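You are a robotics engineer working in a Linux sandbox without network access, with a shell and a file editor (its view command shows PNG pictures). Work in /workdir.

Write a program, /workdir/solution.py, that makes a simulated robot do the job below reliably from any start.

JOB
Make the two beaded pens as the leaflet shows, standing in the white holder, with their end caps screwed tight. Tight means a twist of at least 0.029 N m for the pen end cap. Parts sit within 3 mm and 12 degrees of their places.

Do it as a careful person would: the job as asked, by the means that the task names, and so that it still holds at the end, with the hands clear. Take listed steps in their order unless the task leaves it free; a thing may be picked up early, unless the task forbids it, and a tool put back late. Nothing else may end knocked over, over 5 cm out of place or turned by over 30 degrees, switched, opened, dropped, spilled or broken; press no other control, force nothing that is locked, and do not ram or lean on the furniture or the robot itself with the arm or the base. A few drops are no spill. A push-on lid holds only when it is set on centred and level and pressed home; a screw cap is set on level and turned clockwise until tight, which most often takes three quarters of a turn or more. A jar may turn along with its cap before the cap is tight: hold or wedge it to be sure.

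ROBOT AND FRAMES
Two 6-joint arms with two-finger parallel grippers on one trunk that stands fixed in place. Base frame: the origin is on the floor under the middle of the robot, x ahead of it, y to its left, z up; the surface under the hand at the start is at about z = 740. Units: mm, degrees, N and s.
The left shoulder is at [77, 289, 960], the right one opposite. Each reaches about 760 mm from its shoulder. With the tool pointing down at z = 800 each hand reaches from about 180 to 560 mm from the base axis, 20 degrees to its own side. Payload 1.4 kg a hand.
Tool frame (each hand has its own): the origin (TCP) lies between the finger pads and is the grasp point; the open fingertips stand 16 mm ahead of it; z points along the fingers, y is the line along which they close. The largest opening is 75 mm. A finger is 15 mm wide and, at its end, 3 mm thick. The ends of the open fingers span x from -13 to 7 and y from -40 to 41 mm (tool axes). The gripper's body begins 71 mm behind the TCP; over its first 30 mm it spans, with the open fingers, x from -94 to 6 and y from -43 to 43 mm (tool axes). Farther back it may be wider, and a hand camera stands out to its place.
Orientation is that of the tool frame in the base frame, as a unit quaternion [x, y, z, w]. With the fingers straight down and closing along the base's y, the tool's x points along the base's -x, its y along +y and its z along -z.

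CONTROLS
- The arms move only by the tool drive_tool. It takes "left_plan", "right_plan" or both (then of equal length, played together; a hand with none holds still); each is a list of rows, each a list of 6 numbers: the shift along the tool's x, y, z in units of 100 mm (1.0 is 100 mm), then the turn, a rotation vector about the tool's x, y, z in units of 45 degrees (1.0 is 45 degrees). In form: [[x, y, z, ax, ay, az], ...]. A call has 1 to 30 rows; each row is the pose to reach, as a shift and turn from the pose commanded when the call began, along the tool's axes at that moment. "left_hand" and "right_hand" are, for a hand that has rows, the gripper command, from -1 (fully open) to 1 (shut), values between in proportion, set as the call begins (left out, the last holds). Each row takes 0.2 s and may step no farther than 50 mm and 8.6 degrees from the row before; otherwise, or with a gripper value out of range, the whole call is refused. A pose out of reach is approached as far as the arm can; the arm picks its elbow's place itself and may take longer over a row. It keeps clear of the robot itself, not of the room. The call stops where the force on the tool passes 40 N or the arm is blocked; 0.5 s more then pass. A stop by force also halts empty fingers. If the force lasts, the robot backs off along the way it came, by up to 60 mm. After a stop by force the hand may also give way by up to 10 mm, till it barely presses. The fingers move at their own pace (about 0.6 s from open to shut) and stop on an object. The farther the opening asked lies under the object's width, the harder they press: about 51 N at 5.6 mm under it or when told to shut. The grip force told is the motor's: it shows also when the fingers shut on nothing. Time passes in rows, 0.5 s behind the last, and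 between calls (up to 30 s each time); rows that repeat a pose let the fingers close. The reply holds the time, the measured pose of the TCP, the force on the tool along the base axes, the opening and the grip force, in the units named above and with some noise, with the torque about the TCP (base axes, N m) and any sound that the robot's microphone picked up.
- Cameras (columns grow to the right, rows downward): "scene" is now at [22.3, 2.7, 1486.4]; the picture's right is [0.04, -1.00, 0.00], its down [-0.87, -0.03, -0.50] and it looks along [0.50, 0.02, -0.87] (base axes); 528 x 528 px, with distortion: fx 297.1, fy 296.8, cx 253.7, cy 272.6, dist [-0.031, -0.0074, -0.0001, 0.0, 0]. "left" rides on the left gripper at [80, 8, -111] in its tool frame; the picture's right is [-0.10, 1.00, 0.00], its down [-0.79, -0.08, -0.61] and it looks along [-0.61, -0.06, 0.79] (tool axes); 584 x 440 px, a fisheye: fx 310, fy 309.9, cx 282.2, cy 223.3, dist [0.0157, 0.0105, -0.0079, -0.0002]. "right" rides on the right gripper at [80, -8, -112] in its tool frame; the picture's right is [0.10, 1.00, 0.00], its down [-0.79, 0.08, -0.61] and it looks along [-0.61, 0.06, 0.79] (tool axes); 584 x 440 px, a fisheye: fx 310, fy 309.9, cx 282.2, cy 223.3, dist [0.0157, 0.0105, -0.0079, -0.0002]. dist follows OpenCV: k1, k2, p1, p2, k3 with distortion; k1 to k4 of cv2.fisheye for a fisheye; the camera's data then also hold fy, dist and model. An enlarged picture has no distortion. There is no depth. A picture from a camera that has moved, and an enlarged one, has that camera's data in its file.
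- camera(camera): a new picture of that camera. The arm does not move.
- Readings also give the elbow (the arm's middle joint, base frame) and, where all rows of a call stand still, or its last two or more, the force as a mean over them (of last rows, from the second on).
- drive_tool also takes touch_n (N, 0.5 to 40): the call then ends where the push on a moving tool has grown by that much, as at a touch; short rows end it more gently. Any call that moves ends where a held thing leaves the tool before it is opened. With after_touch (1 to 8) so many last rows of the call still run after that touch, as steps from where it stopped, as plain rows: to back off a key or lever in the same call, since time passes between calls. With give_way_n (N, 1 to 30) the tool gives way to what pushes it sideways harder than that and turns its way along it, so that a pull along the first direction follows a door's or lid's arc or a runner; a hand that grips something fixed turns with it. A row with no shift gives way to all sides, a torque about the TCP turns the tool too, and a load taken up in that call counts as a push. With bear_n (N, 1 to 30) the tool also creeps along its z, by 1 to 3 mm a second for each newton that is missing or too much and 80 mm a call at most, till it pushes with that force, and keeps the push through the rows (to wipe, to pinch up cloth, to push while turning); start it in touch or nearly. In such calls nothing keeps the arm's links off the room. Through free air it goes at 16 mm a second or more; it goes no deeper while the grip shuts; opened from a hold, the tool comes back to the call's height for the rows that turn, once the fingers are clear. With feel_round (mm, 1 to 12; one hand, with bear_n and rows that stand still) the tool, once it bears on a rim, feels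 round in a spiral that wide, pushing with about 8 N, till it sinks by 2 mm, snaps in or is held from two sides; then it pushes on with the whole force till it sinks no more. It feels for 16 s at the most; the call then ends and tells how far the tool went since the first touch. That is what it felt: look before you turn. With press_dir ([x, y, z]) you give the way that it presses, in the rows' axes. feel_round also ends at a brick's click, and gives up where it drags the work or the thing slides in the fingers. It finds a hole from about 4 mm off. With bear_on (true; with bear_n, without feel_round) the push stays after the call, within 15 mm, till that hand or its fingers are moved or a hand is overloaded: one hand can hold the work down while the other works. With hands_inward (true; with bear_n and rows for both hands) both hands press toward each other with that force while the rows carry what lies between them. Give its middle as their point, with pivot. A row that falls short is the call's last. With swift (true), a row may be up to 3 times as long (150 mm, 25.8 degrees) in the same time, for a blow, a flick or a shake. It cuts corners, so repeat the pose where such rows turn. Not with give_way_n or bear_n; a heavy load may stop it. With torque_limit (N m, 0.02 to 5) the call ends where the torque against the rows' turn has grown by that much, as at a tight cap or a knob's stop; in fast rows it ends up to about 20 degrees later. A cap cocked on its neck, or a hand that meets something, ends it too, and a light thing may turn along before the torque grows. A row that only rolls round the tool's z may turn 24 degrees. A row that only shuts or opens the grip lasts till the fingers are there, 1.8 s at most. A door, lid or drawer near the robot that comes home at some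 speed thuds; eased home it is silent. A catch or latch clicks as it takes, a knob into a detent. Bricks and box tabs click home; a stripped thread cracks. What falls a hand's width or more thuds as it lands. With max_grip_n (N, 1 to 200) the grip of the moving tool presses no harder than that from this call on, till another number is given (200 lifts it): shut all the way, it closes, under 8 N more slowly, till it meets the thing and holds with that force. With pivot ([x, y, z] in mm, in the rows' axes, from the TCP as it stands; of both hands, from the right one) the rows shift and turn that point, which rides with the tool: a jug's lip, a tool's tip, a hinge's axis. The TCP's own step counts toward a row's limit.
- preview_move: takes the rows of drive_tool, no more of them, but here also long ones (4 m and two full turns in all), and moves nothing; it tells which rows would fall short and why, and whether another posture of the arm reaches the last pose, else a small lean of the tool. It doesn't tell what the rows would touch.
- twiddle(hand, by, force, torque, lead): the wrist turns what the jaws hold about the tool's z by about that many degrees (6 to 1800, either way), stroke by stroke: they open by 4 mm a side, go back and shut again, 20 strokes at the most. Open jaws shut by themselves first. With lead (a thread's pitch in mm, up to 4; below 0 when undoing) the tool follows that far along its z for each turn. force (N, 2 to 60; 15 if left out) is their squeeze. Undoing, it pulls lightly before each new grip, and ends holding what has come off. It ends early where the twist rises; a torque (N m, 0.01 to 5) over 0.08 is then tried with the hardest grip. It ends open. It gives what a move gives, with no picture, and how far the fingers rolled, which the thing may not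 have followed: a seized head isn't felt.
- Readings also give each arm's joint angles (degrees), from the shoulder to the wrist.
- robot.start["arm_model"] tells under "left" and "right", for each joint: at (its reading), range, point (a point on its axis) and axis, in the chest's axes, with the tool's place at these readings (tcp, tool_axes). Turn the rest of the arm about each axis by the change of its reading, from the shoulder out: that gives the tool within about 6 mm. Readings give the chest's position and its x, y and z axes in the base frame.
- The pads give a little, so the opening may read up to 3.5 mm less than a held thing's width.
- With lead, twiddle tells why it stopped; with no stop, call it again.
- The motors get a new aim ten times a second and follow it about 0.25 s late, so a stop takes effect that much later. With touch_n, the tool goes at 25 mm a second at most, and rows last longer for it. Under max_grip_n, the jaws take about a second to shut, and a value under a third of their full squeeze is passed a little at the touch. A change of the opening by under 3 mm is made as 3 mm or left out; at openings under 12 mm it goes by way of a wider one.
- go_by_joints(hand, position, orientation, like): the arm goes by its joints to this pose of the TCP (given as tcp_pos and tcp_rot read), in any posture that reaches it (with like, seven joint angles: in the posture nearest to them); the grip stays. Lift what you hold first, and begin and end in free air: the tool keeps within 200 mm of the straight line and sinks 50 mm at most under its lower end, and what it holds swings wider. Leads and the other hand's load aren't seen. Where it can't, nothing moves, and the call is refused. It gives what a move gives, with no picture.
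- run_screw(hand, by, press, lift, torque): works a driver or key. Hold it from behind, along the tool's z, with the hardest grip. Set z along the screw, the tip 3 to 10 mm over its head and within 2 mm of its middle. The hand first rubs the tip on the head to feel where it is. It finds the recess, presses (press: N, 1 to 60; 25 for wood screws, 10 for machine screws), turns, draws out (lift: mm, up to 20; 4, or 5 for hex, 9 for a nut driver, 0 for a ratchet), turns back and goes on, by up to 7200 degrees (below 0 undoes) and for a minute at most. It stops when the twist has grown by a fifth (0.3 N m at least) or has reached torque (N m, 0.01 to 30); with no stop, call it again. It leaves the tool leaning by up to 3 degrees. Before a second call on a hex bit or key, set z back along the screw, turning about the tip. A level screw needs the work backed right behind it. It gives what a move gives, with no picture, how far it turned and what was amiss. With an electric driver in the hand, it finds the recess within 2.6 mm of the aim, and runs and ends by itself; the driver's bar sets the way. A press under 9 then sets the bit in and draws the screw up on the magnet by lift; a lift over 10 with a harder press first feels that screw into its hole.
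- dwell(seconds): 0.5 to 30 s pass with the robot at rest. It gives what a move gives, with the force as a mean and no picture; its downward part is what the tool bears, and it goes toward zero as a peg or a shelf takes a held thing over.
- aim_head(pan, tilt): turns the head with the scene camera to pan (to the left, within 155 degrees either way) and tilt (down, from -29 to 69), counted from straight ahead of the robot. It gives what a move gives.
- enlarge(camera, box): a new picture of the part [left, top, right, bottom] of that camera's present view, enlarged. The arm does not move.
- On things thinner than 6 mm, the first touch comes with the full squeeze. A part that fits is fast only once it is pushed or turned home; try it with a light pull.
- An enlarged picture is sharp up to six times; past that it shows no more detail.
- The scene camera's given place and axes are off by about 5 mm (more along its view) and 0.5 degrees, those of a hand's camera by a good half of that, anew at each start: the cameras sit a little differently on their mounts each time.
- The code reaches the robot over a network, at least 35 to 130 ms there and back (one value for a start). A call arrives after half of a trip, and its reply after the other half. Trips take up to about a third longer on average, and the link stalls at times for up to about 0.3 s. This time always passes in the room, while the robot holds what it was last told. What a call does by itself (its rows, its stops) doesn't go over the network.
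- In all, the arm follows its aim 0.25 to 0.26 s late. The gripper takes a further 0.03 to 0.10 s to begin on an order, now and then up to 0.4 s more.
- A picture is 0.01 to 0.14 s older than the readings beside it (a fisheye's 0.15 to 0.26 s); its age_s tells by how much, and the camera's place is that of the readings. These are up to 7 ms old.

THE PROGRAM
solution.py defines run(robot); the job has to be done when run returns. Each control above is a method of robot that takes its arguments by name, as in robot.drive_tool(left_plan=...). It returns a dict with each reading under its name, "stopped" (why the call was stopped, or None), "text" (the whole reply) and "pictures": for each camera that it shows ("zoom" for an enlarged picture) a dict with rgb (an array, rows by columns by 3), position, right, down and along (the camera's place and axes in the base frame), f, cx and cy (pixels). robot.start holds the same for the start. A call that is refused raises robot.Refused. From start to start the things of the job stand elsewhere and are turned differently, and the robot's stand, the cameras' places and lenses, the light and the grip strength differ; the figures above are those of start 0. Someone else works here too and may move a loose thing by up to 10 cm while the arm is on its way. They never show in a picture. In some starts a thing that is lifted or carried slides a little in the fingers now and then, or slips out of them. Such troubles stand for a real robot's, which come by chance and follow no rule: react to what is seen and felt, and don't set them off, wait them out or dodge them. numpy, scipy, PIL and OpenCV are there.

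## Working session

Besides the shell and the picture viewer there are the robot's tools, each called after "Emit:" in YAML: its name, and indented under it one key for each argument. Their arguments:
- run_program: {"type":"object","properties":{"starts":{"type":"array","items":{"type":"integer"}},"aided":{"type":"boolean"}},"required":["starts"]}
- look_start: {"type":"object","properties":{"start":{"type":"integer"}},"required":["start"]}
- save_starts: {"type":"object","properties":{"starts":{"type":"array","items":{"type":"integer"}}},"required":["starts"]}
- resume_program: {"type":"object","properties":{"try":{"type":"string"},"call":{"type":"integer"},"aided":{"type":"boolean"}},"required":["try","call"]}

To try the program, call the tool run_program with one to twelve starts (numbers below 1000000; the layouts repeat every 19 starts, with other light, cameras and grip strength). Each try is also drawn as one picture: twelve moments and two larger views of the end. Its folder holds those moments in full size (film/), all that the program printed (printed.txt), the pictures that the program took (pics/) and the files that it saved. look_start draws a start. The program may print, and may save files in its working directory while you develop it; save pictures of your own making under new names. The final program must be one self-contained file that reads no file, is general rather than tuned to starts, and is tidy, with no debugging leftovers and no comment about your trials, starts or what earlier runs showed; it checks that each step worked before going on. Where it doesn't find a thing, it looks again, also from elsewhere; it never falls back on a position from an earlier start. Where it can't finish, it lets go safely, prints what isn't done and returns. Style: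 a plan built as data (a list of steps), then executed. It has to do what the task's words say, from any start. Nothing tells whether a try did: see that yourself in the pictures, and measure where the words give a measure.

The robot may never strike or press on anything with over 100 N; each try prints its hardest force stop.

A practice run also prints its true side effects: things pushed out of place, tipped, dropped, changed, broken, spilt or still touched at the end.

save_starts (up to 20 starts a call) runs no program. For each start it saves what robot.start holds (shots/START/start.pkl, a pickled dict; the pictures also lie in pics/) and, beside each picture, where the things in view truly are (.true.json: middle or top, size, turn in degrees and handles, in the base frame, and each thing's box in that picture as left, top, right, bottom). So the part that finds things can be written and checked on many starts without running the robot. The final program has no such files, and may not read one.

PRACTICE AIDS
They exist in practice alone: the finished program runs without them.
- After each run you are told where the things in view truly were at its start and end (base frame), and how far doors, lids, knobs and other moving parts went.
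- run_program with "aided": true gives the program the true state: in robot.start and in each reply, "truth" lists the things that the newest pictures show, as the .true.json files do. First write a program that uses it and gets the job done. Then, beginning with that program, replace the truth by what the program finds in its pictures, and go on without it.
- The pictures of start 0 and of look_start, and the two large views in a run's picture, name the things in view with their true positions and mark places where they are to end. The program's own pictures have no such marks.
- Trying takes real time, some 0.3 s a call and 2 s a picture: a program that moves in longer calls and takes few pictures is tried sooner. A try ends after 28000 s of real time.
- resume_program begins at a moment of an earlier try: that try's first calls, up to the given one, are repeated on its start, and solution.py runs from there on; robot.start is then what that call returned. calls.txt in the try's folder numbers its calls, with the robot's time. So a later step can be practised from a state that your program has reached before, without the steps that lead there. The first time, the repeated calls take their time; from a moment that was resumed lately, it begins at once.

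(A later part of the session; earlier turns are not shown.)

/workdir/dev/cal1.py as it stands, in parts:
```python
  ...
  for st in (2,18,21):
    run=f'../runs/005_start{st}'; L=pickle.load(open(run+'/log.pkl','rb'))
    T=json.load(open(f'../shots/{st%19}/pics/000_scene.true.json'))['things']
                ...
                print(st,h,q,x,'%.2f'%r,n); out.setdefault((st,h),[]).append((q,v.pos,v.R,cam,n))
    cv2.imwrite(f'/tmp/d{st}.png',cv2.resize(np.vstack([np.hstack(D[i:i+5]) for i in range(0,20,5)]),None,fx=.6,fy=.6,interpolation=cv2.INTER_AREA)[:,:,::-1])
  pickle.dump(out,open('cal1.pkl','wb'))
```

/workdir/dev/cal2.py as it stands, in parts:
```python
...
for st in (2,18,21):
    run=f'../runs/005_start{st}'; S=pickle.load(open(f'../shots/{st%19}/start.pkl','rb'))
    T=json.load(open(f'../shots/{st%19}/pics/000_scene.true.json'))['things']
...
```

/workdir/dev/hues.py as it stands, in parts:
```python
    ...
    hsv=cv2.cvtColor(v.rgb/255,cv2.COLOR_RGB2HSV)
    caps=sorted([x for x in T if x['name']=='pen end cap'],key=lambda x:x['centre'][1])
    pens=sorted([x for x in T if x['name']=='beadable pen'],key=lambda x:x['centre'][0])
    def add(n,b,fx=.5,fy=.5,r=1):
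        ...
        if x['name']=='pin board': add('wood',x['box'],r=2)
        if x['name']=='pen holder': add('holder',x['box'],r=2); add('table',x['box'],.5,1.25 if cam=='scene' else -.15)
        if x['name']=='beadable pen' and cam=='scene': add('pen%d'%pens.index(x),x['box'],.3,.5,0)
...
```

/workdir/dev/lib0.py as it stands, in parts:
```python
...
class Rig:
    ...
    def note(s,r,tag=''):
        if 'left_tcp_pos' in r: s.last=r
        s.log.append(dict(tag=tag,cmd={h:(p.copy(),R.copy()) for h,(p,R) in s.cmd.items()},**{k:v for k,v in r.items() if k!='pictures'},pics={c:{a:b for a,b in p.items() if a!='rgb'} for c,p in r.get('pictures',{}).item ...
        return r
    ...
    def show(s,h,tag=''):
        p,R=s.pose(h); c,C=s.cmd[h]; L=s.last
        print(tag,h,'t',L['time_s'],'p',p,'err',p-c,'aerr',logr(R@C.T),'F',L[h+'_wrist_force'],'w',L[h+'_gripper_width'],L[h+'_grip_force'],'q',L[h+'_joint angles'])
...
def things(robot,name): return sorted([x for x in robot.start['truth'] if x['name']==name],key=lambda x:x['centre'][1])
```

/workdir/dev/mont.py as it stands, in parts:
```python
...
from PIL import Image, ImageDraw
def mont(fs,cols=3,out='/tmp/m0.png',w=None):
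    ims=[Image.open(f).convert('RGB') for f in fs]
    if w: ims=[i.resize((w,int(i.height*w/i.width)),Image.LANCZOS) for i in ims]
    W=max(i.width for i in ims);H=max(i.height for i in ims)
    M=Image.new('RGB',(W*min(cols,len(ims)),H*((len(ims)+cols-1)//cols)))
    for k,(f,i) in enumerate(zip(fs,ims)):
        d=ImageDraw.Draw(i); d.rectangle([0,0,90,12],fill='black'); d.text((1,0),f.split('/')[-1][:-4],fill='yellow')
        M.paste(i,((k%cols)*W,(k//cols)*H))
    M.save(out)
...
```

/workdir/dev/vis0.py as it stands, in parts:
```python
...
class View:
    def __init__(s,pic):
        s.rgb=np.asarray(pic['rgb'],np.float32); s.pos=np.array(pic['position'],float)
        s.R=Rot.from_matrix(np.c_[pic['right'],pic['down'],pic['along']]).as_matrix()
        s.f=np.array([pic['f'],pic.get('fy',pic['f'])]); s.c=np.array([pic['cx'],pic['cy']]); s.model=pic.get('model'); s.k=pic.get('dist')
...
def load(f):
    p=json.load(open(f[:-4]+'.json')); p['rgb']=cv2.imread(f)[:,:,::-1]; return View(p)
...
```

```bash
mkdir -p /workdir/src; cd /workdir/src; cat > p1_geometry.py <<'EOF'
import itertools
from dataclasses import dataclass

import cv2
import numpy as np
from scipy.ndimage import gaussian_filter1d
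from scipy.spatial import ConvexHull
from scipy.spatial.transform import Rotation

# ---------------------------------------------------------------- geometry (mm, degrees)

UP = np.array([0.0, 0.0, 1.0])


def turn(x=0.0, y=0.0, z=0.0):
    """The rotation matrix of a rotation vector."""
    return cv2.Rodrigues(np.radians(np.array([x, y, z], float)))[0]


def frame(pos=(0, 0, 0), rot=None):
    pose = np.eye(4)
    pose[:3, 3] = pos
    if rot is not None:
        pose[:3, :3] = rot
    return pose


def inverse(pose):
    return frame(-pose[:3, 3] @ pose[:3, :3], pose[:3, :3].T)


def twist(six):
    """A pose from a shift and a rotation vector."""
    return frame(six[:3], turn(*six[3:]))


def untwist(pose):
    return np.r_[pose[:3, 3], Rotation.from_matrix(pose[:3, :3]).as_rotvec(degrees=True)]


def carry(pose, points):
    return np.asarray(points, float) @ pose[:3, :3].T + pose[:3, 3]


def unit(v):
    return v / (np.linalg.norm(v, axis=-1, keepdims=True) + 1e-12)


def heading(v):
    return np.degrees(np.arctan2(v[1], v[0]))


def wrap(angle, period=360):
    return (angle + period / 2) % period - period / 2


def aligning(a, b):
    """The smallest rotation that takes direction a to direction b."""
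    axis = np.cross(unit(a), unit(b))
    return turn(*unit(axis) * np.degrees(np.arctan2(np.linalg.norm(axis), unit(a) @ unit(b))))


def stance(yaw, tilt):
    """A tool orientation: fingers down, then leaning by tilt toward the heading yaw."""
    return turn(z=yaw) @ turn(y=-tilt) @ np.diag([-1.0, 1.0, -1.0])


class Solid:
    """A convex body, with the paint by which it shows in a picture."""

    def __init__(self, points, paint=None):
        points = np.asarray(points, float)
        hull = ConvexHull(points)
        self.points = points[hull.vertices]
        self.planes = np.unique(hull.equations.round(5), axis=0)
        self.middle = (points.min(0) + points.max(0)) / 2
        self.radius = np.linalg.norm(points - self.middle, axis=1).max()
        self.paint = paint

    def rim(self, eye, step):
        """Points on the outline as seen from the eye, and the outward directions there."""
        ahead = -self.planes[np.argmax(self.planes @ np.r_[eye, 1]), :3]
        side = unit(np.cross(ahead, [0.31, 0.57, 0.76]))
        rays = self.points - eye
        flat = rays @ np.c_[side, np.cross(ahead, side)] / (rays @ ahead)[:, None]
        ring = self.points[cv2.convexHull(np.float32(flat * 1000), returnPoints=False)[:, 0]]
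        edges = np.roll(ring, -1, axis=0) - ring
        normals = unit(np.cross(ring - eye, edges))
        normals *= np.sign(((ring - self.points.mean(0)) * normals).sum(1))[:, None]
        ends = np.cumsum(np.linalg.norm(edges, axis=1))
        along = np.arange(step / 2, ends[-1], step)
        k = np.searchsorted(ends, along)
        return ring[k] + edges[k] - unit(edges[k]) * (ends[k] - along)[:, None], normals[k]

    def covers(self, eye, points, margin=0.0, behind=False):
        """Which points it hides from the eye; with behind, also those in front of it."""
        hit = np.zeros(len(points), bool)
        rays = points - eye
        near = np.linalg.norm(np.cross(unit(rays), self.middle - eye), axis=1) < self.radius + margin
        gap = self.planes @ np.r_[eye, 1] - margin
        rate = rays[near] @ self.planes[:, :3].T
        cut = -gap / np.where(rate == 0, 1e-12, rate)
        enter = np.where(rate < 0, cut, 0).max(1)
        leave = np.where(rate >= 0, cut, 9.0 if behind else 1.0).min(1)
        hit[near] = enter < np.minimum(leave, 9.0 if behind else 1.0)
        return hit


def block(xs, ys, zs, paint=None):
    return Solid(list(itertools.product(xs, ys, zs)), paint)


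def lathe(profile, paint=None, sides=24, spin=0.0, at=(0, 0)):
    """A body of revolution about z from (radius, height) pairs."""
    angles = np.radians(spin + np.arange(sides) * 360 / sides)
    return Solid([(at[0] + r * np.cos(a), at[1] + r * np.sin(a), z)
                  for r, z in profile for a in angles], paint)
EOF
cat > p3_vision.py <<'EOF'


# ---------------------------------------------------------------- pictures

HUES = {  # paint: hue, its spread, least saturation
    "wood": (37, 16, 0.12), "pink": (333, 22, 0.18), "teal": (175, 17, 0.35),
    "purple": (277, 24, 0.3), "blue": (216, 18, 0.33), "green": (135, 28, 0.3),
    "yellow": (52, 10, 0.52), "orange": (14, 12, 0.55), "red": (0, 13, 0.55),
}


def sample(image, px):
    """The image's values at pixel places of shape (rows, columns, 2)."""
    return cv2.remap(image, np.float32(px), None, cv2.INTER_LINEAR, borderMode=cv2.BORDER_REPLICATE)


class View:
    """A picture with its lens. Points are given in the camera's axes."""

    def __init__(self, camera, picture):
        self.camera = camera
        self.rgb = np.float32(picture["rgb"]) / 255
        self.size = np.array(self.rgb.shape[1::-1])
        axes = np.c_[picture["right"], picture["down"], picture["along"]]
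        self.read_pose = frame(picture["position"], Rotation.from_matrix(axes).as_matrix())
        self.focal = np.array([picture["f"], picture.get("fy", picture["f"])])
        self.centre = np.array([picture["cx"], picture["cy"]])
        self.lens, self.dist = picture.get("model"), picture.get("dist")
        self.hsv = cv2.cvtColor(cv2.GaussianBlur(self.rgb, (0, 0), 0.7), cv2.COLOR_RGB2HSV)
        self.maps = {}

    def pixels(self, points):
        r = np.hypot(points[..., 0], points[..., 1]) + 1e-9
        angle, k = np.arctan2(r, points[..., 2]), self.dist
        if self.lens == "fisheye":
            q = np.minimum(angle, 1.3) ** 2
            bent = angle * (1 + q * (k[0] + q * (k[1] + q * (k[2] + q * k[3]))))
        else:
            bent = np.tan(np.minimum(angle, 1.5))
            if self.lens:
                q = np.minimum(bent, 1.6) ** 2
                bent = bent * (1 + q * (k[0] + q * k[1]))
        return self.centre + self.focal * points[..., :2] * (bent / r)[..., None]

    def shows(self, px, border=4):
        return ((px > border) & (px < self.size - 1 - border)).all(-1)

    def likeness(self, paint):
        """How much each pixel looks like the paint, 0 to 1; all colours for a plain outline."""
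        if paint not in self.maps:
            hue, sat, val = np.moveaxis(self.hsv, 2, 0)
            if paint in HUES:
                middle, spread, least = HUES[paint]
                like = (np.clip(2 - 1.5 * np.abs(wrap(hue - middle)) / spread, 0, 1)
                        * np.clip((sat - least) / 0.14 + 0.3, 0, 1) * np.clip(val / 0.08 - 0.7, 0, 1))
            elif paint == "white":
                like = np.clip(2.2 * self.rgb.min(2) - 0.4, 0, 2)
            elif paint == "dark":
                like = np.clip(1.3 - 2.6 * self.rgb.min(2), -1, 2)
            elif paint == "black":
                like = np.clip(1.5 - 4 * val, 0, 1)
            else:
                like = self.rgb
            self.maps[paint] = np.float32(like)
        return self.maps[paint]

    def contrast(self, paint, px, normals, width):
        """How much outlines at these places look like the paint's edge, up to 1."""
        key = (paint, width)
        if key not in self.maps:
            self.maps[key] = cv2.GaussianBlur(self.likeness(paint), (0, 0), width * 0.6)
        step = sample(self.maps[key], px - width * normals) - sample(self.maps[key], px + width * normals)
        if step.ndim == 3:
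            return 0.7 * np.tanh(np.abs(step).sum(2) / 0.35) * self.shows(px, 0)
        return np.tanh(1.5 * step) * self.shows(px, 0)

    def edges(self, paint, px, normals, reach):
        """For each outline point, how far out the picture's edge lies, and how clear it is."""
        offsets = np.arange(-reach - 2, reach + 2.1, 0.5)
        across = px[:, None] + offsets[None, :, None] * normals[:, None]
        sideways = (normals[:, ::-1] * [1, -1])[:, None]

        def slope(image):
            strip = np.mean([sample(image, across + s * sideways) for s in (-1.5, 0, 1.5)], axis=0)
            return 2 * gaussian_filter1d(strip, 1.8, axis=1, order=1, mode="nearest")

        steep = np.linalg.norm(slope(self.rgb), axis=2)
        merit = np.sqrt(steep)
        if self.likeness(paint).ndim == 2:
            merit = merit * (0.3 + np.clip(-8 * slope(self.likeness(paint)), -0.25, 0.7))
        peak = (steep >= np.roll(steep, 1, 1)) & (steep >= np.roll(steep, -1, 1)) & (np.abs(offsets) <= reach)
        merit = merit * peak * np.exp(-0.5 * (offsets / reach) ** 2)
        row, k = np.arange(len(px)), np.clip(merit.argmax(1), 1, len(offsets) - 2)
        before, top, after = steep[row, k - 1], steep[row, k], steep[row, k + 1]
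        shift = np.clip(0.5 * (before - after) / np.minimum(before - 2 * top + after, -1e-9), -1, 1)
        return offsets[k] + 0.5 * shift, np.clip((merit[row, k] - 0.04) / 0.1, 0, 1)


class Outline:
    """The part of a model's outline that a view should show."""

    def __init__(self, view, pose, solids, screens):
        """pose: the model in the camera's axes; screens: (pose, solid) of what may hide it."""
        self.view = view
        eye = inverse(pose)[:3, 3]
        points, outward, paints = [np.zeros((0, 3))], [np.zeros((0, 3))], []
        for solid in (s for s in solids if s.paint):
            mm_per_px = np.linalg.norm(solid.middle - eye) / view.focal[0]
            rim, out = solid.rim(eye, max(2 * mm_per_px, solid.radius ** 0.7 / 5))
            keep = view.shows(view.pixels(carry(pose, rim)))
            for other in solids:
                if other is not solid:
                    keep &= ~other.covers(eye, rim, -0.1, behind=other.paint == solid.paint)
            points.append(rim[keep])
            outward.append(out[keep])
            paints += [solid.paint] * keep.sum()
        points, outward = np.vstack(points), np.vstack(outward)
        keep = np.ones(len(points), bool)
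        for place, solid in screens:
            back = inverse(place)
            keep &= ~solid.covers(back[:3, 3], carry(back @ pose, points), 0.6)
        self.points, self.outward = points[keep], outward[keep]
        paints = np.array(paints)[keep]
        self.groups = [(paint, paints == paint) for paint in np.unique(paints)]

    def trace(self, pose):
        """Its pixels, their outward normals and how they move with the model's pose."""
        def pixels(points):
            return self.view.pixels(carry(pose, points))

        px = pixels(self.points)
        along = np.cross(self.outward, self.points - inverse(pose)[:3, 3])
        normals = unit(pixels(self.points + 0.05 * unit(along)) - px)[:, ::-1] * [1, -1]
        normals *= np.sign(((pixels(self.points + 0.05 * self.outward) - px) * normals).sum(1))[:, None]
        moves = [(pixels(carry(twist(0.02 * e), self.points)) - px) / 0.02 for e in np.eye(6)]
        return px, normals, np.stack(moves, axis=2)


def search(outline, pose, root, rng):
    """The deviation from the expected pose, within root's spread, that suits the picture best."""
    view, best, spread = outline.view, np.zeros((1, 6)), 1.4
    for count in (2400, 1200, 900, 600, 600, 600, 600):
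        px, normals, moves = outline.trace(pose @ twist(root @ best[0]))
        moves = moves @ root
        scatter = spread * np.sqrt((np.einsum("nij,ni->nj", moves, normals) ** 2).sum(1).mean())
        width = next((w for w in (12, 8, 5, 3, 2) if w < scatter / 3.5), 1.4)
        guesses = best[rng.integers(len(best), size=count)] + spread * rng.standard_normal((count, 6))
        guesses[:len(best)] = best
        score = np.zeros(count)
        for paint, members in outline.groups:
            every = np.flatnonzero(members)[::1 + len(px) // 110]
            places = px[every] + ((guesses - best[0]) @ moves[every].reshape(-1, 6).T).reshape(count, -1, 2)
            score += view.contrast(paint, places, normals[every], width).mean(1) * members.mean()
        best = guesses[np.argsort(0.004 * (guesses ** 2).sum(1) - score)[:24]]
        if scatter < 1.5:
            break
        spread *= 0.45
    return root @ best[0]


def register(view, pose, cov, solids, screens, rng):
    """Fit a model to a view, from an expected pose in the camera's axes and its covariance.

    Returns the deviation, the information that the view adds, and the share of the outline found.
    """
    cov = cov + 1e-6 * np.eye(6)
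    delta = np.zeros(6)
    for reach in (None, 4.0, 2.5, 2.0):
        outline = Outline(view, pose @ twist(delta), solids, screens)
        if len(outline.points) < 10:
            return delta, np.zeros((6, 6)), 0.0
        if reach is None:
            delta = search(outline, pose, np.linalg.cholesky(cov), rng)
            continue
        px, normals, moves = outline.trace(pose @ twist(delta))
        moves = np.einsum("nij,ni->nj", moves, normals)
        gaps, clear = np.zeros(len(px)), np.zeros(len(px))
        px_per_mm = view.focal[0] / np.linalg.norm(carry(pose, outline.points), axis=1).mean()
        slack = 0.5 + 0.1 * px_per_mm
        for paint, members in outline.groups:
            gaps[members], clear[members] = view.edges(paint, px[members], normals[members], reach * max(1, slack))
        step = np.zeros(6)
        for _ in range(6):
            misfit = (gaps - moves @ step) / slack
            weight = clear / (1 + misfit ** 2) / slack ** 2 * min(1, 5 / np.sqrt(len(px)))
            info = moves.T @ (weight[:, None] * moves)
            step = np.linalg.solve(np.eye(6) + cov @ info, cov @ (moves.T @ (weight * gaps)) - delta)
        delta = untwist(twist(delta) @ twist(step))
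    return delta, info, np.mean((np.abs(misfit) < 1.5) * np.minimum(1, 2 * clear))
EOF
cat > p2_models.py <<'EOF'


# ---------------------------------------------------------------- what the things look like

TABLE = 740.0
PINS = [(x, y) for y in (-30, 30) for x in (-55, 0, 55)]
SEAT = 22.0         # a part's foot over the table, on its pin
HOLDER_TOP = 40.0
HOLES = (35.0, -35.0)
HOLE_FLOOR = 5.0
BARREL_TOP = 80.0   # along a pen, from its tip
ROD_TOP = 152.0


def round_bead(paint):
    return [lathe([(np.sqrt(7.5 ** 2 - z * z), 7 + z) for z in 7 * np.sin(np.linspace(-1.4, 1.4, 13))], paint)]


def faceted_bead(paint, sides):
    return [lathe([(4.4, 0), (8, 4.2), (8, 9.8), (4.4, 14)], paint, sides)]


def five_armed_bead(paint, arm):
    """A flat bead on a tube; arm holds the corners of the one that points up."""
    arms = [Solid(np.array(arm) @ turn(y=72 * k).T + [0, 0, 12], paint) for k in range(5)]
    return arms + [lathe([(3.3, 0), (3.3, 24)], "metal")]


STAR_ARM = [(x, y, z) for x, z in ((0, -1), (3, 4.1), (0, 12), (-3, 4.1)) for y in (-4, 4)]
PETAL = [(r * np.cos(a), y, 6.6 + r * np.sin(a)) for a in np.arange(12) * np.pi / 6
         for r, y in ((4.9, 0), (3.4, -3), (3.4, 3))] + [(0, -4, 0), (0, 4, 0), (0, 0, -1)]
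CAP = [lathe([(5.6, 0), (6, 0.5), (6, 8), (5.2, 10.8), (3.2, 12.8), (0.5, 13.5)], "metal")]

PARTS = {
    "white round": round_bead("metal"), "pink round": round_bead("pink"),
    "purple round": round_bead("purple"), "green round": round_bead("green"),
    "beige faceted": faceted_bead("metal", 6), "orange faceted": faceted_bead("orange", 8),
    "blue star": five_armed_bead("blue", STAR_ARM), "yellow flower": five_armed_bead("yellow", PETAL),
    "left cap": CAP, "right cap": CAP,
    "spare heart": [block((-11, 11), (-4, 4), (0, 24))], "spare cube": [block((-6, 6), (-6, 6), (0, 12))],
}
BOARDS = {  # what stands on each pin
    "left board": ["green round", "left cap", "yellow flower", "spare cube", "white round", "orange faceted"],
    "right board": ["blue star", "spare heart", "beige faceted", "pink round", "right cap", "purple round"],
}
BOARD = [block((-80, 80), (-55, 55), (0, 15), "wood")] + [lathe([(4, 15), (4, SEAT)], at=p, sides=8) for p in PINS]
REST = [block((-75, 75), (-40, 40), (0, 6), "wood")] + [block((x - 3, x + 3), (-36, 36), (6, 20)) for x in (-53, 1)]
PENS_AT_REST = {name: frame((-72.5, y, 24), turn(y=90)) for name, y in (("pink pen", -22), ("teal pen", 22))}
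HOLDER = ([block((-75, 75), (-35, 35), (HOLDER_TOP - 0.05, HOLDER_TOP), "white")]
          + [lathe([(9.5, HOLDER_TOP + 0.1), (9.5, HOLDER_TOP + 0.15)], "dark", at=(x, 0)) for x in HOLES])


def pen(paint):
    return [lathe([(0.7, 0), (2.6, 3), (4.6, 7.5), (5.6, 11)], "metal"), lathe([(6, 11), (6, 76)], paint),
            lathe([(6.1, 76), (6.1, BARREL_TOP)], "metal"),
            lathe([(1.2, BARREL_TOP), (1.2, ROD_TOP - 1.5), (0.3, ROD_TOP)], "metal", sides=12)]


def fingers(opening, paint=None):
    """Both fingers and the gripper's body, in the tool's axes."""
    sections = [(16, -4, 5, 2.0), (-14, -26, 7.5, 6.7), (-71, -78, 8, 40)]  # z, x from, x to, thickness
    solids = [block((-94, 8), (-43, 43), (-101, -71))]
    for side in (-1, 1):
        rings = [[(x, side * (opening / 2 + y), z) for x in (x0, x1) for y in (0, thick)]
                 for z, x0, x1, thick in sections]
        solids += [Solid(rings[0] + rings[1], paint), Solid(rings[1] + rings[2])]
    return solids
EOF
cat > p4_belief.py <<'EOF'


# ---------------------------------------------------------------- where everything is

SHOULDERS = {"left": np.array([60.0, 300.0]), "right": np.array([60.0, -300.0])}
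OTHER = {"left": "right", "right": "left"}
PLAY = np.array([1.2, 1.2, 1.2, 0.6, 0.6, 0.6])  # of a tool's pose, beyond its joints' zero errors
ON_TABLE = (6, 6, 0.02, 0.02, 0.02, 2)
ON_PIN = (0.25, 0.25, 0.1, 0.5, 0.5, 2)


def joint_angles(hand, pose):
    """The six joint angles for a tool pose, or None where it is out of reach."""
    side = 1 if hand == "left" else -1
    wrist = carry(pose, (-44, 0, -166.3))
    reach = wrist[:2] - SHOULDERS[hand]
    m = turn(z=-heading(reach)) @ pose[:3, :3] @ stance(0, 0).T
    pitch, lean, roll = np.arctan2(m[0, 2], m[2, 2]), np.arcsin(-m[1, 2]), np.arctan2(m[1, 0], m[1, 1])
    out, up = np.hypot(*reach) + 74 * np.sin(pitch) - 20, wrist[2] + 74 * np.cos(pitch) - 960
    upper, fore = 264.0, np.hypot(245, 60)
    cosine = (out ** 2 + up ** 2 - upper ** 2 - fore ** 2) / (2 * upper * fore)
    if abs(cosine) > 1:
        return None
    bend = np.arccos(cosine)
    shoulder = np.arctan2(out, up) - np.arctan2(fore * np.sin(bend), upper + fore * cosine)
    elbow = bend + np.arctan2(60, 245)
    angles = np.degrees([shoulder, elbow, np.pi + pitch - shoulder - elbow, np.pi / 2 + side * lean, side * roll])
    return np.r_[-side * heading(reach), angles]


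@dataclass
class Thing:
    parent: str | None
    seat: np.ndarray  # its pose in its parent's axes, before correction
    solids: list


class World:
    """A Kalman filter over the poses of things and cameras and over the arms' errors."""

    def __init__(self, start):
        self.state, self.cov, self.slots = np.zeros(0), np.zeros((0, 0)), {}
        self.things, self.read_pose, self.axes, self.opening = {}, {}, {}, {}
        self.arm_model = start["arm_model"]
        self.chest = np.array(start["chest position"])
        self.rng = np.random.default_rng(0)
        for hand in SHOULDERS:
            self.reset(hand + " joints", (1.2, 1.0, 1.0, 2.0, 2.2, 5.0), (0, -0.8, 1.0, 0, 0, 0))
            self.reset(hand, PLAY)
        self.take_readings(start)
        for camera in ("scene", "left", "right"):
            pose = View(camera, start["pictures"][camera]).read_pose
            if camera == "scene":
                self.put("scene camera", None, pose, (4, 4, 7, 0.45, 0.45, 0.45), [])
            else:
                mount = inverse(self.read_pose[camera]) @ pose
                self.put(camera + " camera", camera, mount, (2.5, 2.5, 4, 0.3, 0.3, 0.3), [])

    def reset(self, key, sigma, mean=0.0):
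        if key not in self.slots:
            self.slots[key] = len(self.state) + np.arange(6)
            self.state, self.cov = np.r_[self.state, np.zeros(6)], np.pad(self.cov, (0, 6))
        self.loosen(key, sigma, keep=0)
        self.state[self.slots[key]] = mean

    def loosen(self, key, sigma, keep=1.0):
        """Admit that this pose may have changed by about sigma."""
        slot = self.slots[key]
        self.state[slot] *= keep
        self.cov[slot] *= keep
        self.cov[:, slot] *= keep
        self.cov[slot, slot] += np.square(sigma)

    def put(self, name, parent, seat, sigma, solids=None):
        self.things[name] = Thing(parent, seat, self.things[name].solids if solids is None else solids)
        self.reset(name, sigma)

    def hand_over(self, name, parent, sigma):
        """The thing stays where it is and from now on goes with that parent."""
        self.put(name, parent, inverse(self.pose(parent)) @ self.pose(name), sigma)

    def take_readings(self, reply):
        for hand in SHOULDERS:
            rot = Rotation.from_quat(reply[hand + "_tcp_rot"]).as_matrix()
            self.take_pose(hand, frame(reply[hand + "_tcp_pos"], rot))
            self.opening[hand] = reply[hand + "_gripper_width"]
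            model, link, self.axes[hand] = self.arm_model[hand], np.eye(4), []
            for k in (0, 1, 3, 4, 5, 6):
                point, axis = self.chest + model["point"][k], unit(np.array(model["axis"][k]))
                self.axes[hand].append((carry(link, point), link[:3, :3] @ axis))
                rot = turn(*axis * (reply[hand + "_joint angles"][k] - model["at"][k]))
                link = link @ frame(point - rot @ point, rot)

    def take_pose(self, hand, pose):
        if hand in self.read_pose:
            step = untwist(inverse(self.read_pose[hand]) @ pose)
            keep = np.exp(-np.linalg.norm(step[:3]) / 80 - np.linalg.norm(step[3:]) / 30)
            self.loosen(hand, PLAY * np.sqrt(1 - keep ** 2), keep)
        self.read_pose[hand] = pose

    def pose(self, name, state=None):
        state = self.state if state is None else state
        if name in SHOULDERS:
            pose = self.read_pose[name]
            for (point, axis), error in list(zip(self.axes[name], state[self.slots[name + " joints"]]))[::-1]:
                rot = turn(*axis * error)
                pose = frame(point - rot @ point, rot) @ pose
        else:
            thing = self.things[name]
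            pose = self.pose(thing.parent, state) @ thing.seat if thing.parent else thing.seat
        return pose @ twist(state[self.slots[name]])

    def point(self, name, local=(0, 0, 0)):
        return carry(self.pose(name), local)

    def lineage(self, name):
        if name in SHOULDERS:
            return [name, name + " joints"]
        return [name] + self.lineage(self.things[name].parent) if name else []

    def relation(self, camera, name, state):
        """A thing's pose in a camera's axes, and how that changes with the state."""
        def relative(values):
            return inverse(self.pose(camera, values)) @ self.pose(name, values)

        pose, gain = relative(state), np.zeros((6, len(state)))
        back = inverse(pose)
        for key in set(self.lineage(camera)) ^ set(self.lineage(name)):
            for k in self.slots[key]:
                nudged = state.copy()
                nudged[k] += 0.01
                change = back @ relative(nudged)
                gain[:, k] = np.r_[change[:3, 3], np.degrees([change[2, 1], change[0, 2], change[1, 0]])] / 0.01
        return pose, gain

    def screens(self, camera, but):
        """All that may hide something from a camera, in its axes."""
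        back = inverse(self.pose(camera))
        bodies = {name: thing.solids for name, thing in self.things.items() if thing.solids}
        bodies.update({hand: fingers(self.opening[hand]) for hand in SHOULDERS})
        places = {name: back @ self.pose(name) for name in bodies if name != but}
        return [(place, solid) for name, place in places.items() for solid in bodies[name]]

    def fit(self, view, name, least=0.45, solids=None):
        """Find a thing in a view near where it is expected and learn from it. Tells if it is there."""
        camera = view.camera + " camera"
        pose, gain = self.relation(camera, name, self.state)
        cov = gain @ self.cov @ gain.T
        delta, info, found = register(view, pose, cov, solids or self.things[name].solids,
                                      self.screens(camera, name), self.rng)
        if found < least:
            return False
        seen, state = pose @ twist(delta), self.state
        for _ in range(2):
            state = self.state + self.cov @ gain.T @ np.linalg.solve(cov + 1e-6 * np.eye(6), delta)
            pose, gain = self.relation(camera, name, state)
            cov = gain @ self.cov @ gain.T
            delta = untwist(inverse(pose) @ seen) + gain @ (state - self.state)
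        spread = self.cov @ gain.T
        self.state = self.state + spread @ np.linalg.solve(cov + 1e-6 * np.eye(6), delta)
        self.cov = self.cov - spread @ info @ np.linalg.solve(np.eye(6) + cov @ info, spread.T)
        self.cov = (self.cov + self.cov.T) / 2
        return True

    def furnish(self, name, pose):
        """Enter a board, the rest or the holder at a pose, with all that it bears at the start."""
        solids = BOARD if name in BOARDS else REST if name == "rest" else HOLDER
        self.put(name, None, pose, ON_TABLE, solids)
        for part, pin in zip(BOARDS.get(name, []), PINS):
            self.put(part, name, frame((*pin, SEAT)), ON_PIN, PARTS[part])
        if name == "rest":
            for part, seat in PENS_AT_REST.items():
                self.put(part, name, seat, (0.2, 0.5, 1.5, 0.4, 0.2, 0.01), pen(part.split()[0]))
EOF
cd ../dev; cat > off.py <<'EOF'
import sys,json,glob,pickle,time
import numpy as np, cv2
np.set_printoptions(precision=2, suppress=True, linewidth=200)
for f in sorted(glob.glob('/workdir/src/p[1-5]*.py')): exec(compile(open(f).read(),f,'exec'),globals())
def loadpic(f):
    p=json.load(open(f[:-4]+'.json')); p['rgb']=cv2.imread(f)[:,:,::-1]; return p
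def truth(st):
    T=json.load(open(f'/workdir/shots/{st%19}/pics/000_scene.true.json'))['things']; out={}
    caps=sorted([x for x in T if x['name']=='pen end cap'],key=lambda x:x['centre'][1])
    for n,c,y in (('right board',caps[0],30),('left board',caps[1],-30)):
        R=turn(z=c['yaw']); out[n]=frame((*(c['centre']-R@[0,y,0])[:2],740),R)
    P=[x for x in T if x['name']=='beadable pen']; R=turn(z=P[0]['yaw'])
    out['rest']=frame((*(np.mean([p['centre'] for p in P],0)-R@[3.5,0,0])[:2],740),R)
    H=[x for x in T if x['name']=='pen holder'][0]; out['holder']=frame((*H['centre'][:2],740),turn(z=H['yaw']))
    return out
def overlay(W,v,names,scale=1,solids=None):
    im=cv2.resize((v.rgb*255).astype(np.uint8),None,fx=scale,fy=scale,interpolation=cv2.INTER_CUBIC); cam=v.camera+' camera'
    for n in names:
        pose=inverse(W.pose(cam))@W.pose(n); o=Outline(v,pose,solids or (W.things[n].solids if n in W.things else fingers(W.opening[n],'black')),W.screens(cam,n))
        for q in v.pixels(carry(pose,o.points)): cv2.circle(im,tuple(int(round(a*16)) for a in (q+.5)*scale-.5),16,(255,0,0) if 'pink' not in n and 'orange' not in n else (0,255,0),-1,cv2.LINE_AA,4)
    return im
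def sheet(ims,cols,out='/tmp/m0.png',w=None):
    if w: ims=[cv2.resize(i,(w,i.shape[0]*w//i.shape[1]),interpolation=cv2.INTER_AREA) for i in ims]
    H=max(i.shape[0] for i in ims);Wd=max(i.shape[1] for i in ims); M=np.zeros((H*((len(ims)+cols-1)//cols),Wd*cols,3),np.uint8)
    for k,i in enumerate(ims): M[k//cols*H:k//cols*H+i.shape[0],k%cols*Wd:k%cols*Wd+i.shape[1]]=i
    cv2.imwrite(out,M[:,:,::-1])
_reg=register
def register(*a):
    r=_reg(*a); LAST[:]=r; return r
LAST=[]
def replay(run,st):
    "yield (W,view) over a lib0 log"
    S=pickle.load(open(f'/workdir/shots/{st%19}/start.pkl','rb')); L=pickle.load(open(run+'/log.pkl','rb'))
    S['pictures']={c:loadpic(f'{run}/pics/000_{c}.png') for c in S['pictures']}
    W=World(S)
    for n,p in truth(st).items(): W.furnish(n,p); W.reset(n,(.5,.5,.02,.02,.02,.3))
    F=iter(sorted(glob.glob(run+'/pics/*.png'))[3:]); cam=None
    for l in L:
        if 'left_tcp_pos' in l: W.take_readings(l)
        for c in l['pics']:
            cam=c if c!='zoom' else cam; f=next(F); v=View(cam,loadpic(f)); v.file=f.split('/')[-1]
            if cam!='scene': W.take_pose(cam,v.read_pose@inverse(W.things[cam+' camera'].seat))
            yield W,v
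EOF
cat > t1.py <<'EOF'
from off import *
for st in (2,18,21):
  ims=[]
  for W,v in replay(f'../runs/005_start{st}',st):
    if v.camera=='scene': continue
    t=time.time(); out=[]
    for n in [v.camera+' board']+[p for p in BOARDS[v.camera+' board'] if 'spare' not in p]+['holder','rest','pink pen','teal pen']:
        W.fit(v,n); out.append(LAST[2])
    if st==21: print(v.file,np.array(out),W.state[W.slots[v.camera]],'%.2f'%(time.time()-t))
    ims.append(overlay(W,v,[n for n in W.things if 'camera' not in n]+[v.camera]))
  for h in SHOULDERS: print(st,h,W.state[W.slots[h+' joints']],W.state[W.slots[h+' camera']])
  sheet([ims[i] for i in (0,3,7,10,13,17)],3,f'/tmp/d{st}.png')
EOF
python3 t1.py
```

```text
2 left [-1.19 -0.19  0.66 -0.3  -1.32  7.51] [-2.66  0.08 -1.1  -0.06 -0.28 -0.12]
2 right [ 1.14 -0.29  0.75 -1.25  2.22 -0.29] [ 0.65  0.98 -1.7   0.15 -0.01 -0.19]
18 left [ 0.44  1.03 -0.84  1.35  1.48  2.85] [-0.7  -0.17 -9.55  0.25  0.11  0.05]
18 right [ 0.88  0.15  0.17 -0.03  1.61 -5.3 ] [ 1.37  1.91 -0.38  0.21 -0.19 -0.2 ]
002_right.png [0.98 0.64 0.9  0.66 0.9  0.98 0.72 0.87 0.93 0.74] [ 0.09 -0.03 -0.39  0.2   0.31 -0.03] 0.51
004_right.png [0.97 0.62 0.92 0.91 0.92 0.83 0.75 0.78 0.   0.75] [-0.23 -0.02 -0.52  0.28  0.38 -0.07] 0.46
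007_right.png [0.98 0.74 0.   0.97 0.92 0.84 0.76 0.58 0.   0.71] [-0.44  0.12 -0.45  0.31  0.29 -0.11] 0.42
009_right.png [0.98 0.69 0.36 0.93 0.86 0.88 0.87 0.   0.   0.  ] [-0.13 -0.18  0.11  0.    0.06 -0.24] 0.38
012_right.png [0.85 0.8  0.64 0.97 0.96 0.9  0.   0.   0.   0.  ] [ 0.1  -0.59  0.55 -0.3  -0.12 -0.04] 0.34
014_right.png [0.97 0.75 0.73 0.95 0.94 0.79 0.77 0.74 1.   0.85] [-0.28  1.05 -0.65  0.16  0.24 -0.12] 0.49
017_right.png [1.   0.53 0.65 0.96 0.85 1.   0.67 0.76 0.87 0.8 ] [-0.15  0.35 -0.16  0.13  0.06 -0.17] 0.48
019_right.png [0.93 0.59 0.72 0.88 0.95 1.   0.78 0.58 0.61 0.78] [ 0.59  0.23  0.65  0.14 -0.04 -0.15] 0.50
022_right.png [0.97 0.7  0.78 0.97 0.94 0.81 0.76 0.81 1.   0.72] [-0.1  -0.26 -0.34  0.15  0.2   0.09] 0.49
024_right.png [0.97 0.65 0.   0.7  0.97 0.   0.79 0.67 0.97 0.79] [-0.74 -0.26 -1.19  0.15  0.17  0.04] 0.42
028_left.png [0.85 1.   0.64 0.53 0.76 0.75 0.66 0.   0.   0.  ] [-0.07  0.07 -0.16  0.11  0.17 -0.12] 0.39
030_left.png [0.95 0.95 0.82 0.29 0.96 0.66 0.8  0.   0.   0.  ] [ 0.31 -0.12  0.26  0.28  0.19 -0.06] 0.38
032_left.png [0.86 0.94 0.92 0.35 0.98 0.64 0.35 0.   0.   0.  ] [ 0.68 -0.16  0.54  0.41  0.08 -0.09] 0.36
035_left.png [0.93 1.   0.91 0.51 0.76 0.79 0.46 0.67 0.   0.72] [ 0.53  0.17  0.02  0.29 -0.02 -0.08] 0.46
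037_left.png [1.   0.98 0.94 0.33 0.98 0.78 0.68 0.56 0.78 0.76] [ 0.47  0.14 -0.16  0.05 -0.01  0.17] 0.50
040_left.png [0.93 0.98 0.85 0.4  0.9  0.61 0.79 0.   0.   0.  ] [-0.06  0.45  0.04  0.12  0.33 -0.1 ] 0.37
042_left.png [0.93 0.91 0.93 0.37 0.88 0.88 0.   0.   0.   0.  ] [-0.11 -0.54  0.34  0.03 -0.14 -0.14] 0.32
044_left.png [0.97 0.87 0.84 0.85 0.73 0.83 0.   0.   0.   0.  ] [-0.15 -0.88  0.56  0.24 -0.03 -0.15] 0.31
047_left.png [0.96 0.97 0.87 0.42 0.96 0.67 0.76 0.   0.   0.  ] [ 0.62 -1.14 -0.02  0.16  0.18  0.16] 0.36
049_left.png [1.   0.   0.83 0.63 0.64 0.68 0.74 0.   0.   0.  ] [ 0.44 -1.36 -0.21  0.1   0.    0.2 ] 0.32
054_left.png [0.9  0.   0.   0.4  0.   0.74 0.72 0.71 0.68 0.79] [ 1.48 -0.34 -0.64 -0.3   0.13 -0.34] 0.37
055_zoom.png [0.   0.   0.   0.   0.   0.   0.53 0.   0.35 0.55] [ 1.56 -0.31 -0.6  -0.22  0.14 -0.3 ] 0.23
056_right.png [0.93 0.79 0.   0.82 0.79 0.86 0.74 0.54 0.81 0.67] [-0.53  0.77  0.18  0.17  0.13 -0.12] 0.45
21 left [-1.24 -0.27  0.57 -0.19 -1.15  7.24] [-1.52  0.93 -6.17  0.07 -0.22 -0.1 ]
21 right [ 1.18 -0.39  0.82 -1.28  2.16  0.09] [-0.1   3.3  -3.87  0.08  0.1  -0.09]
```

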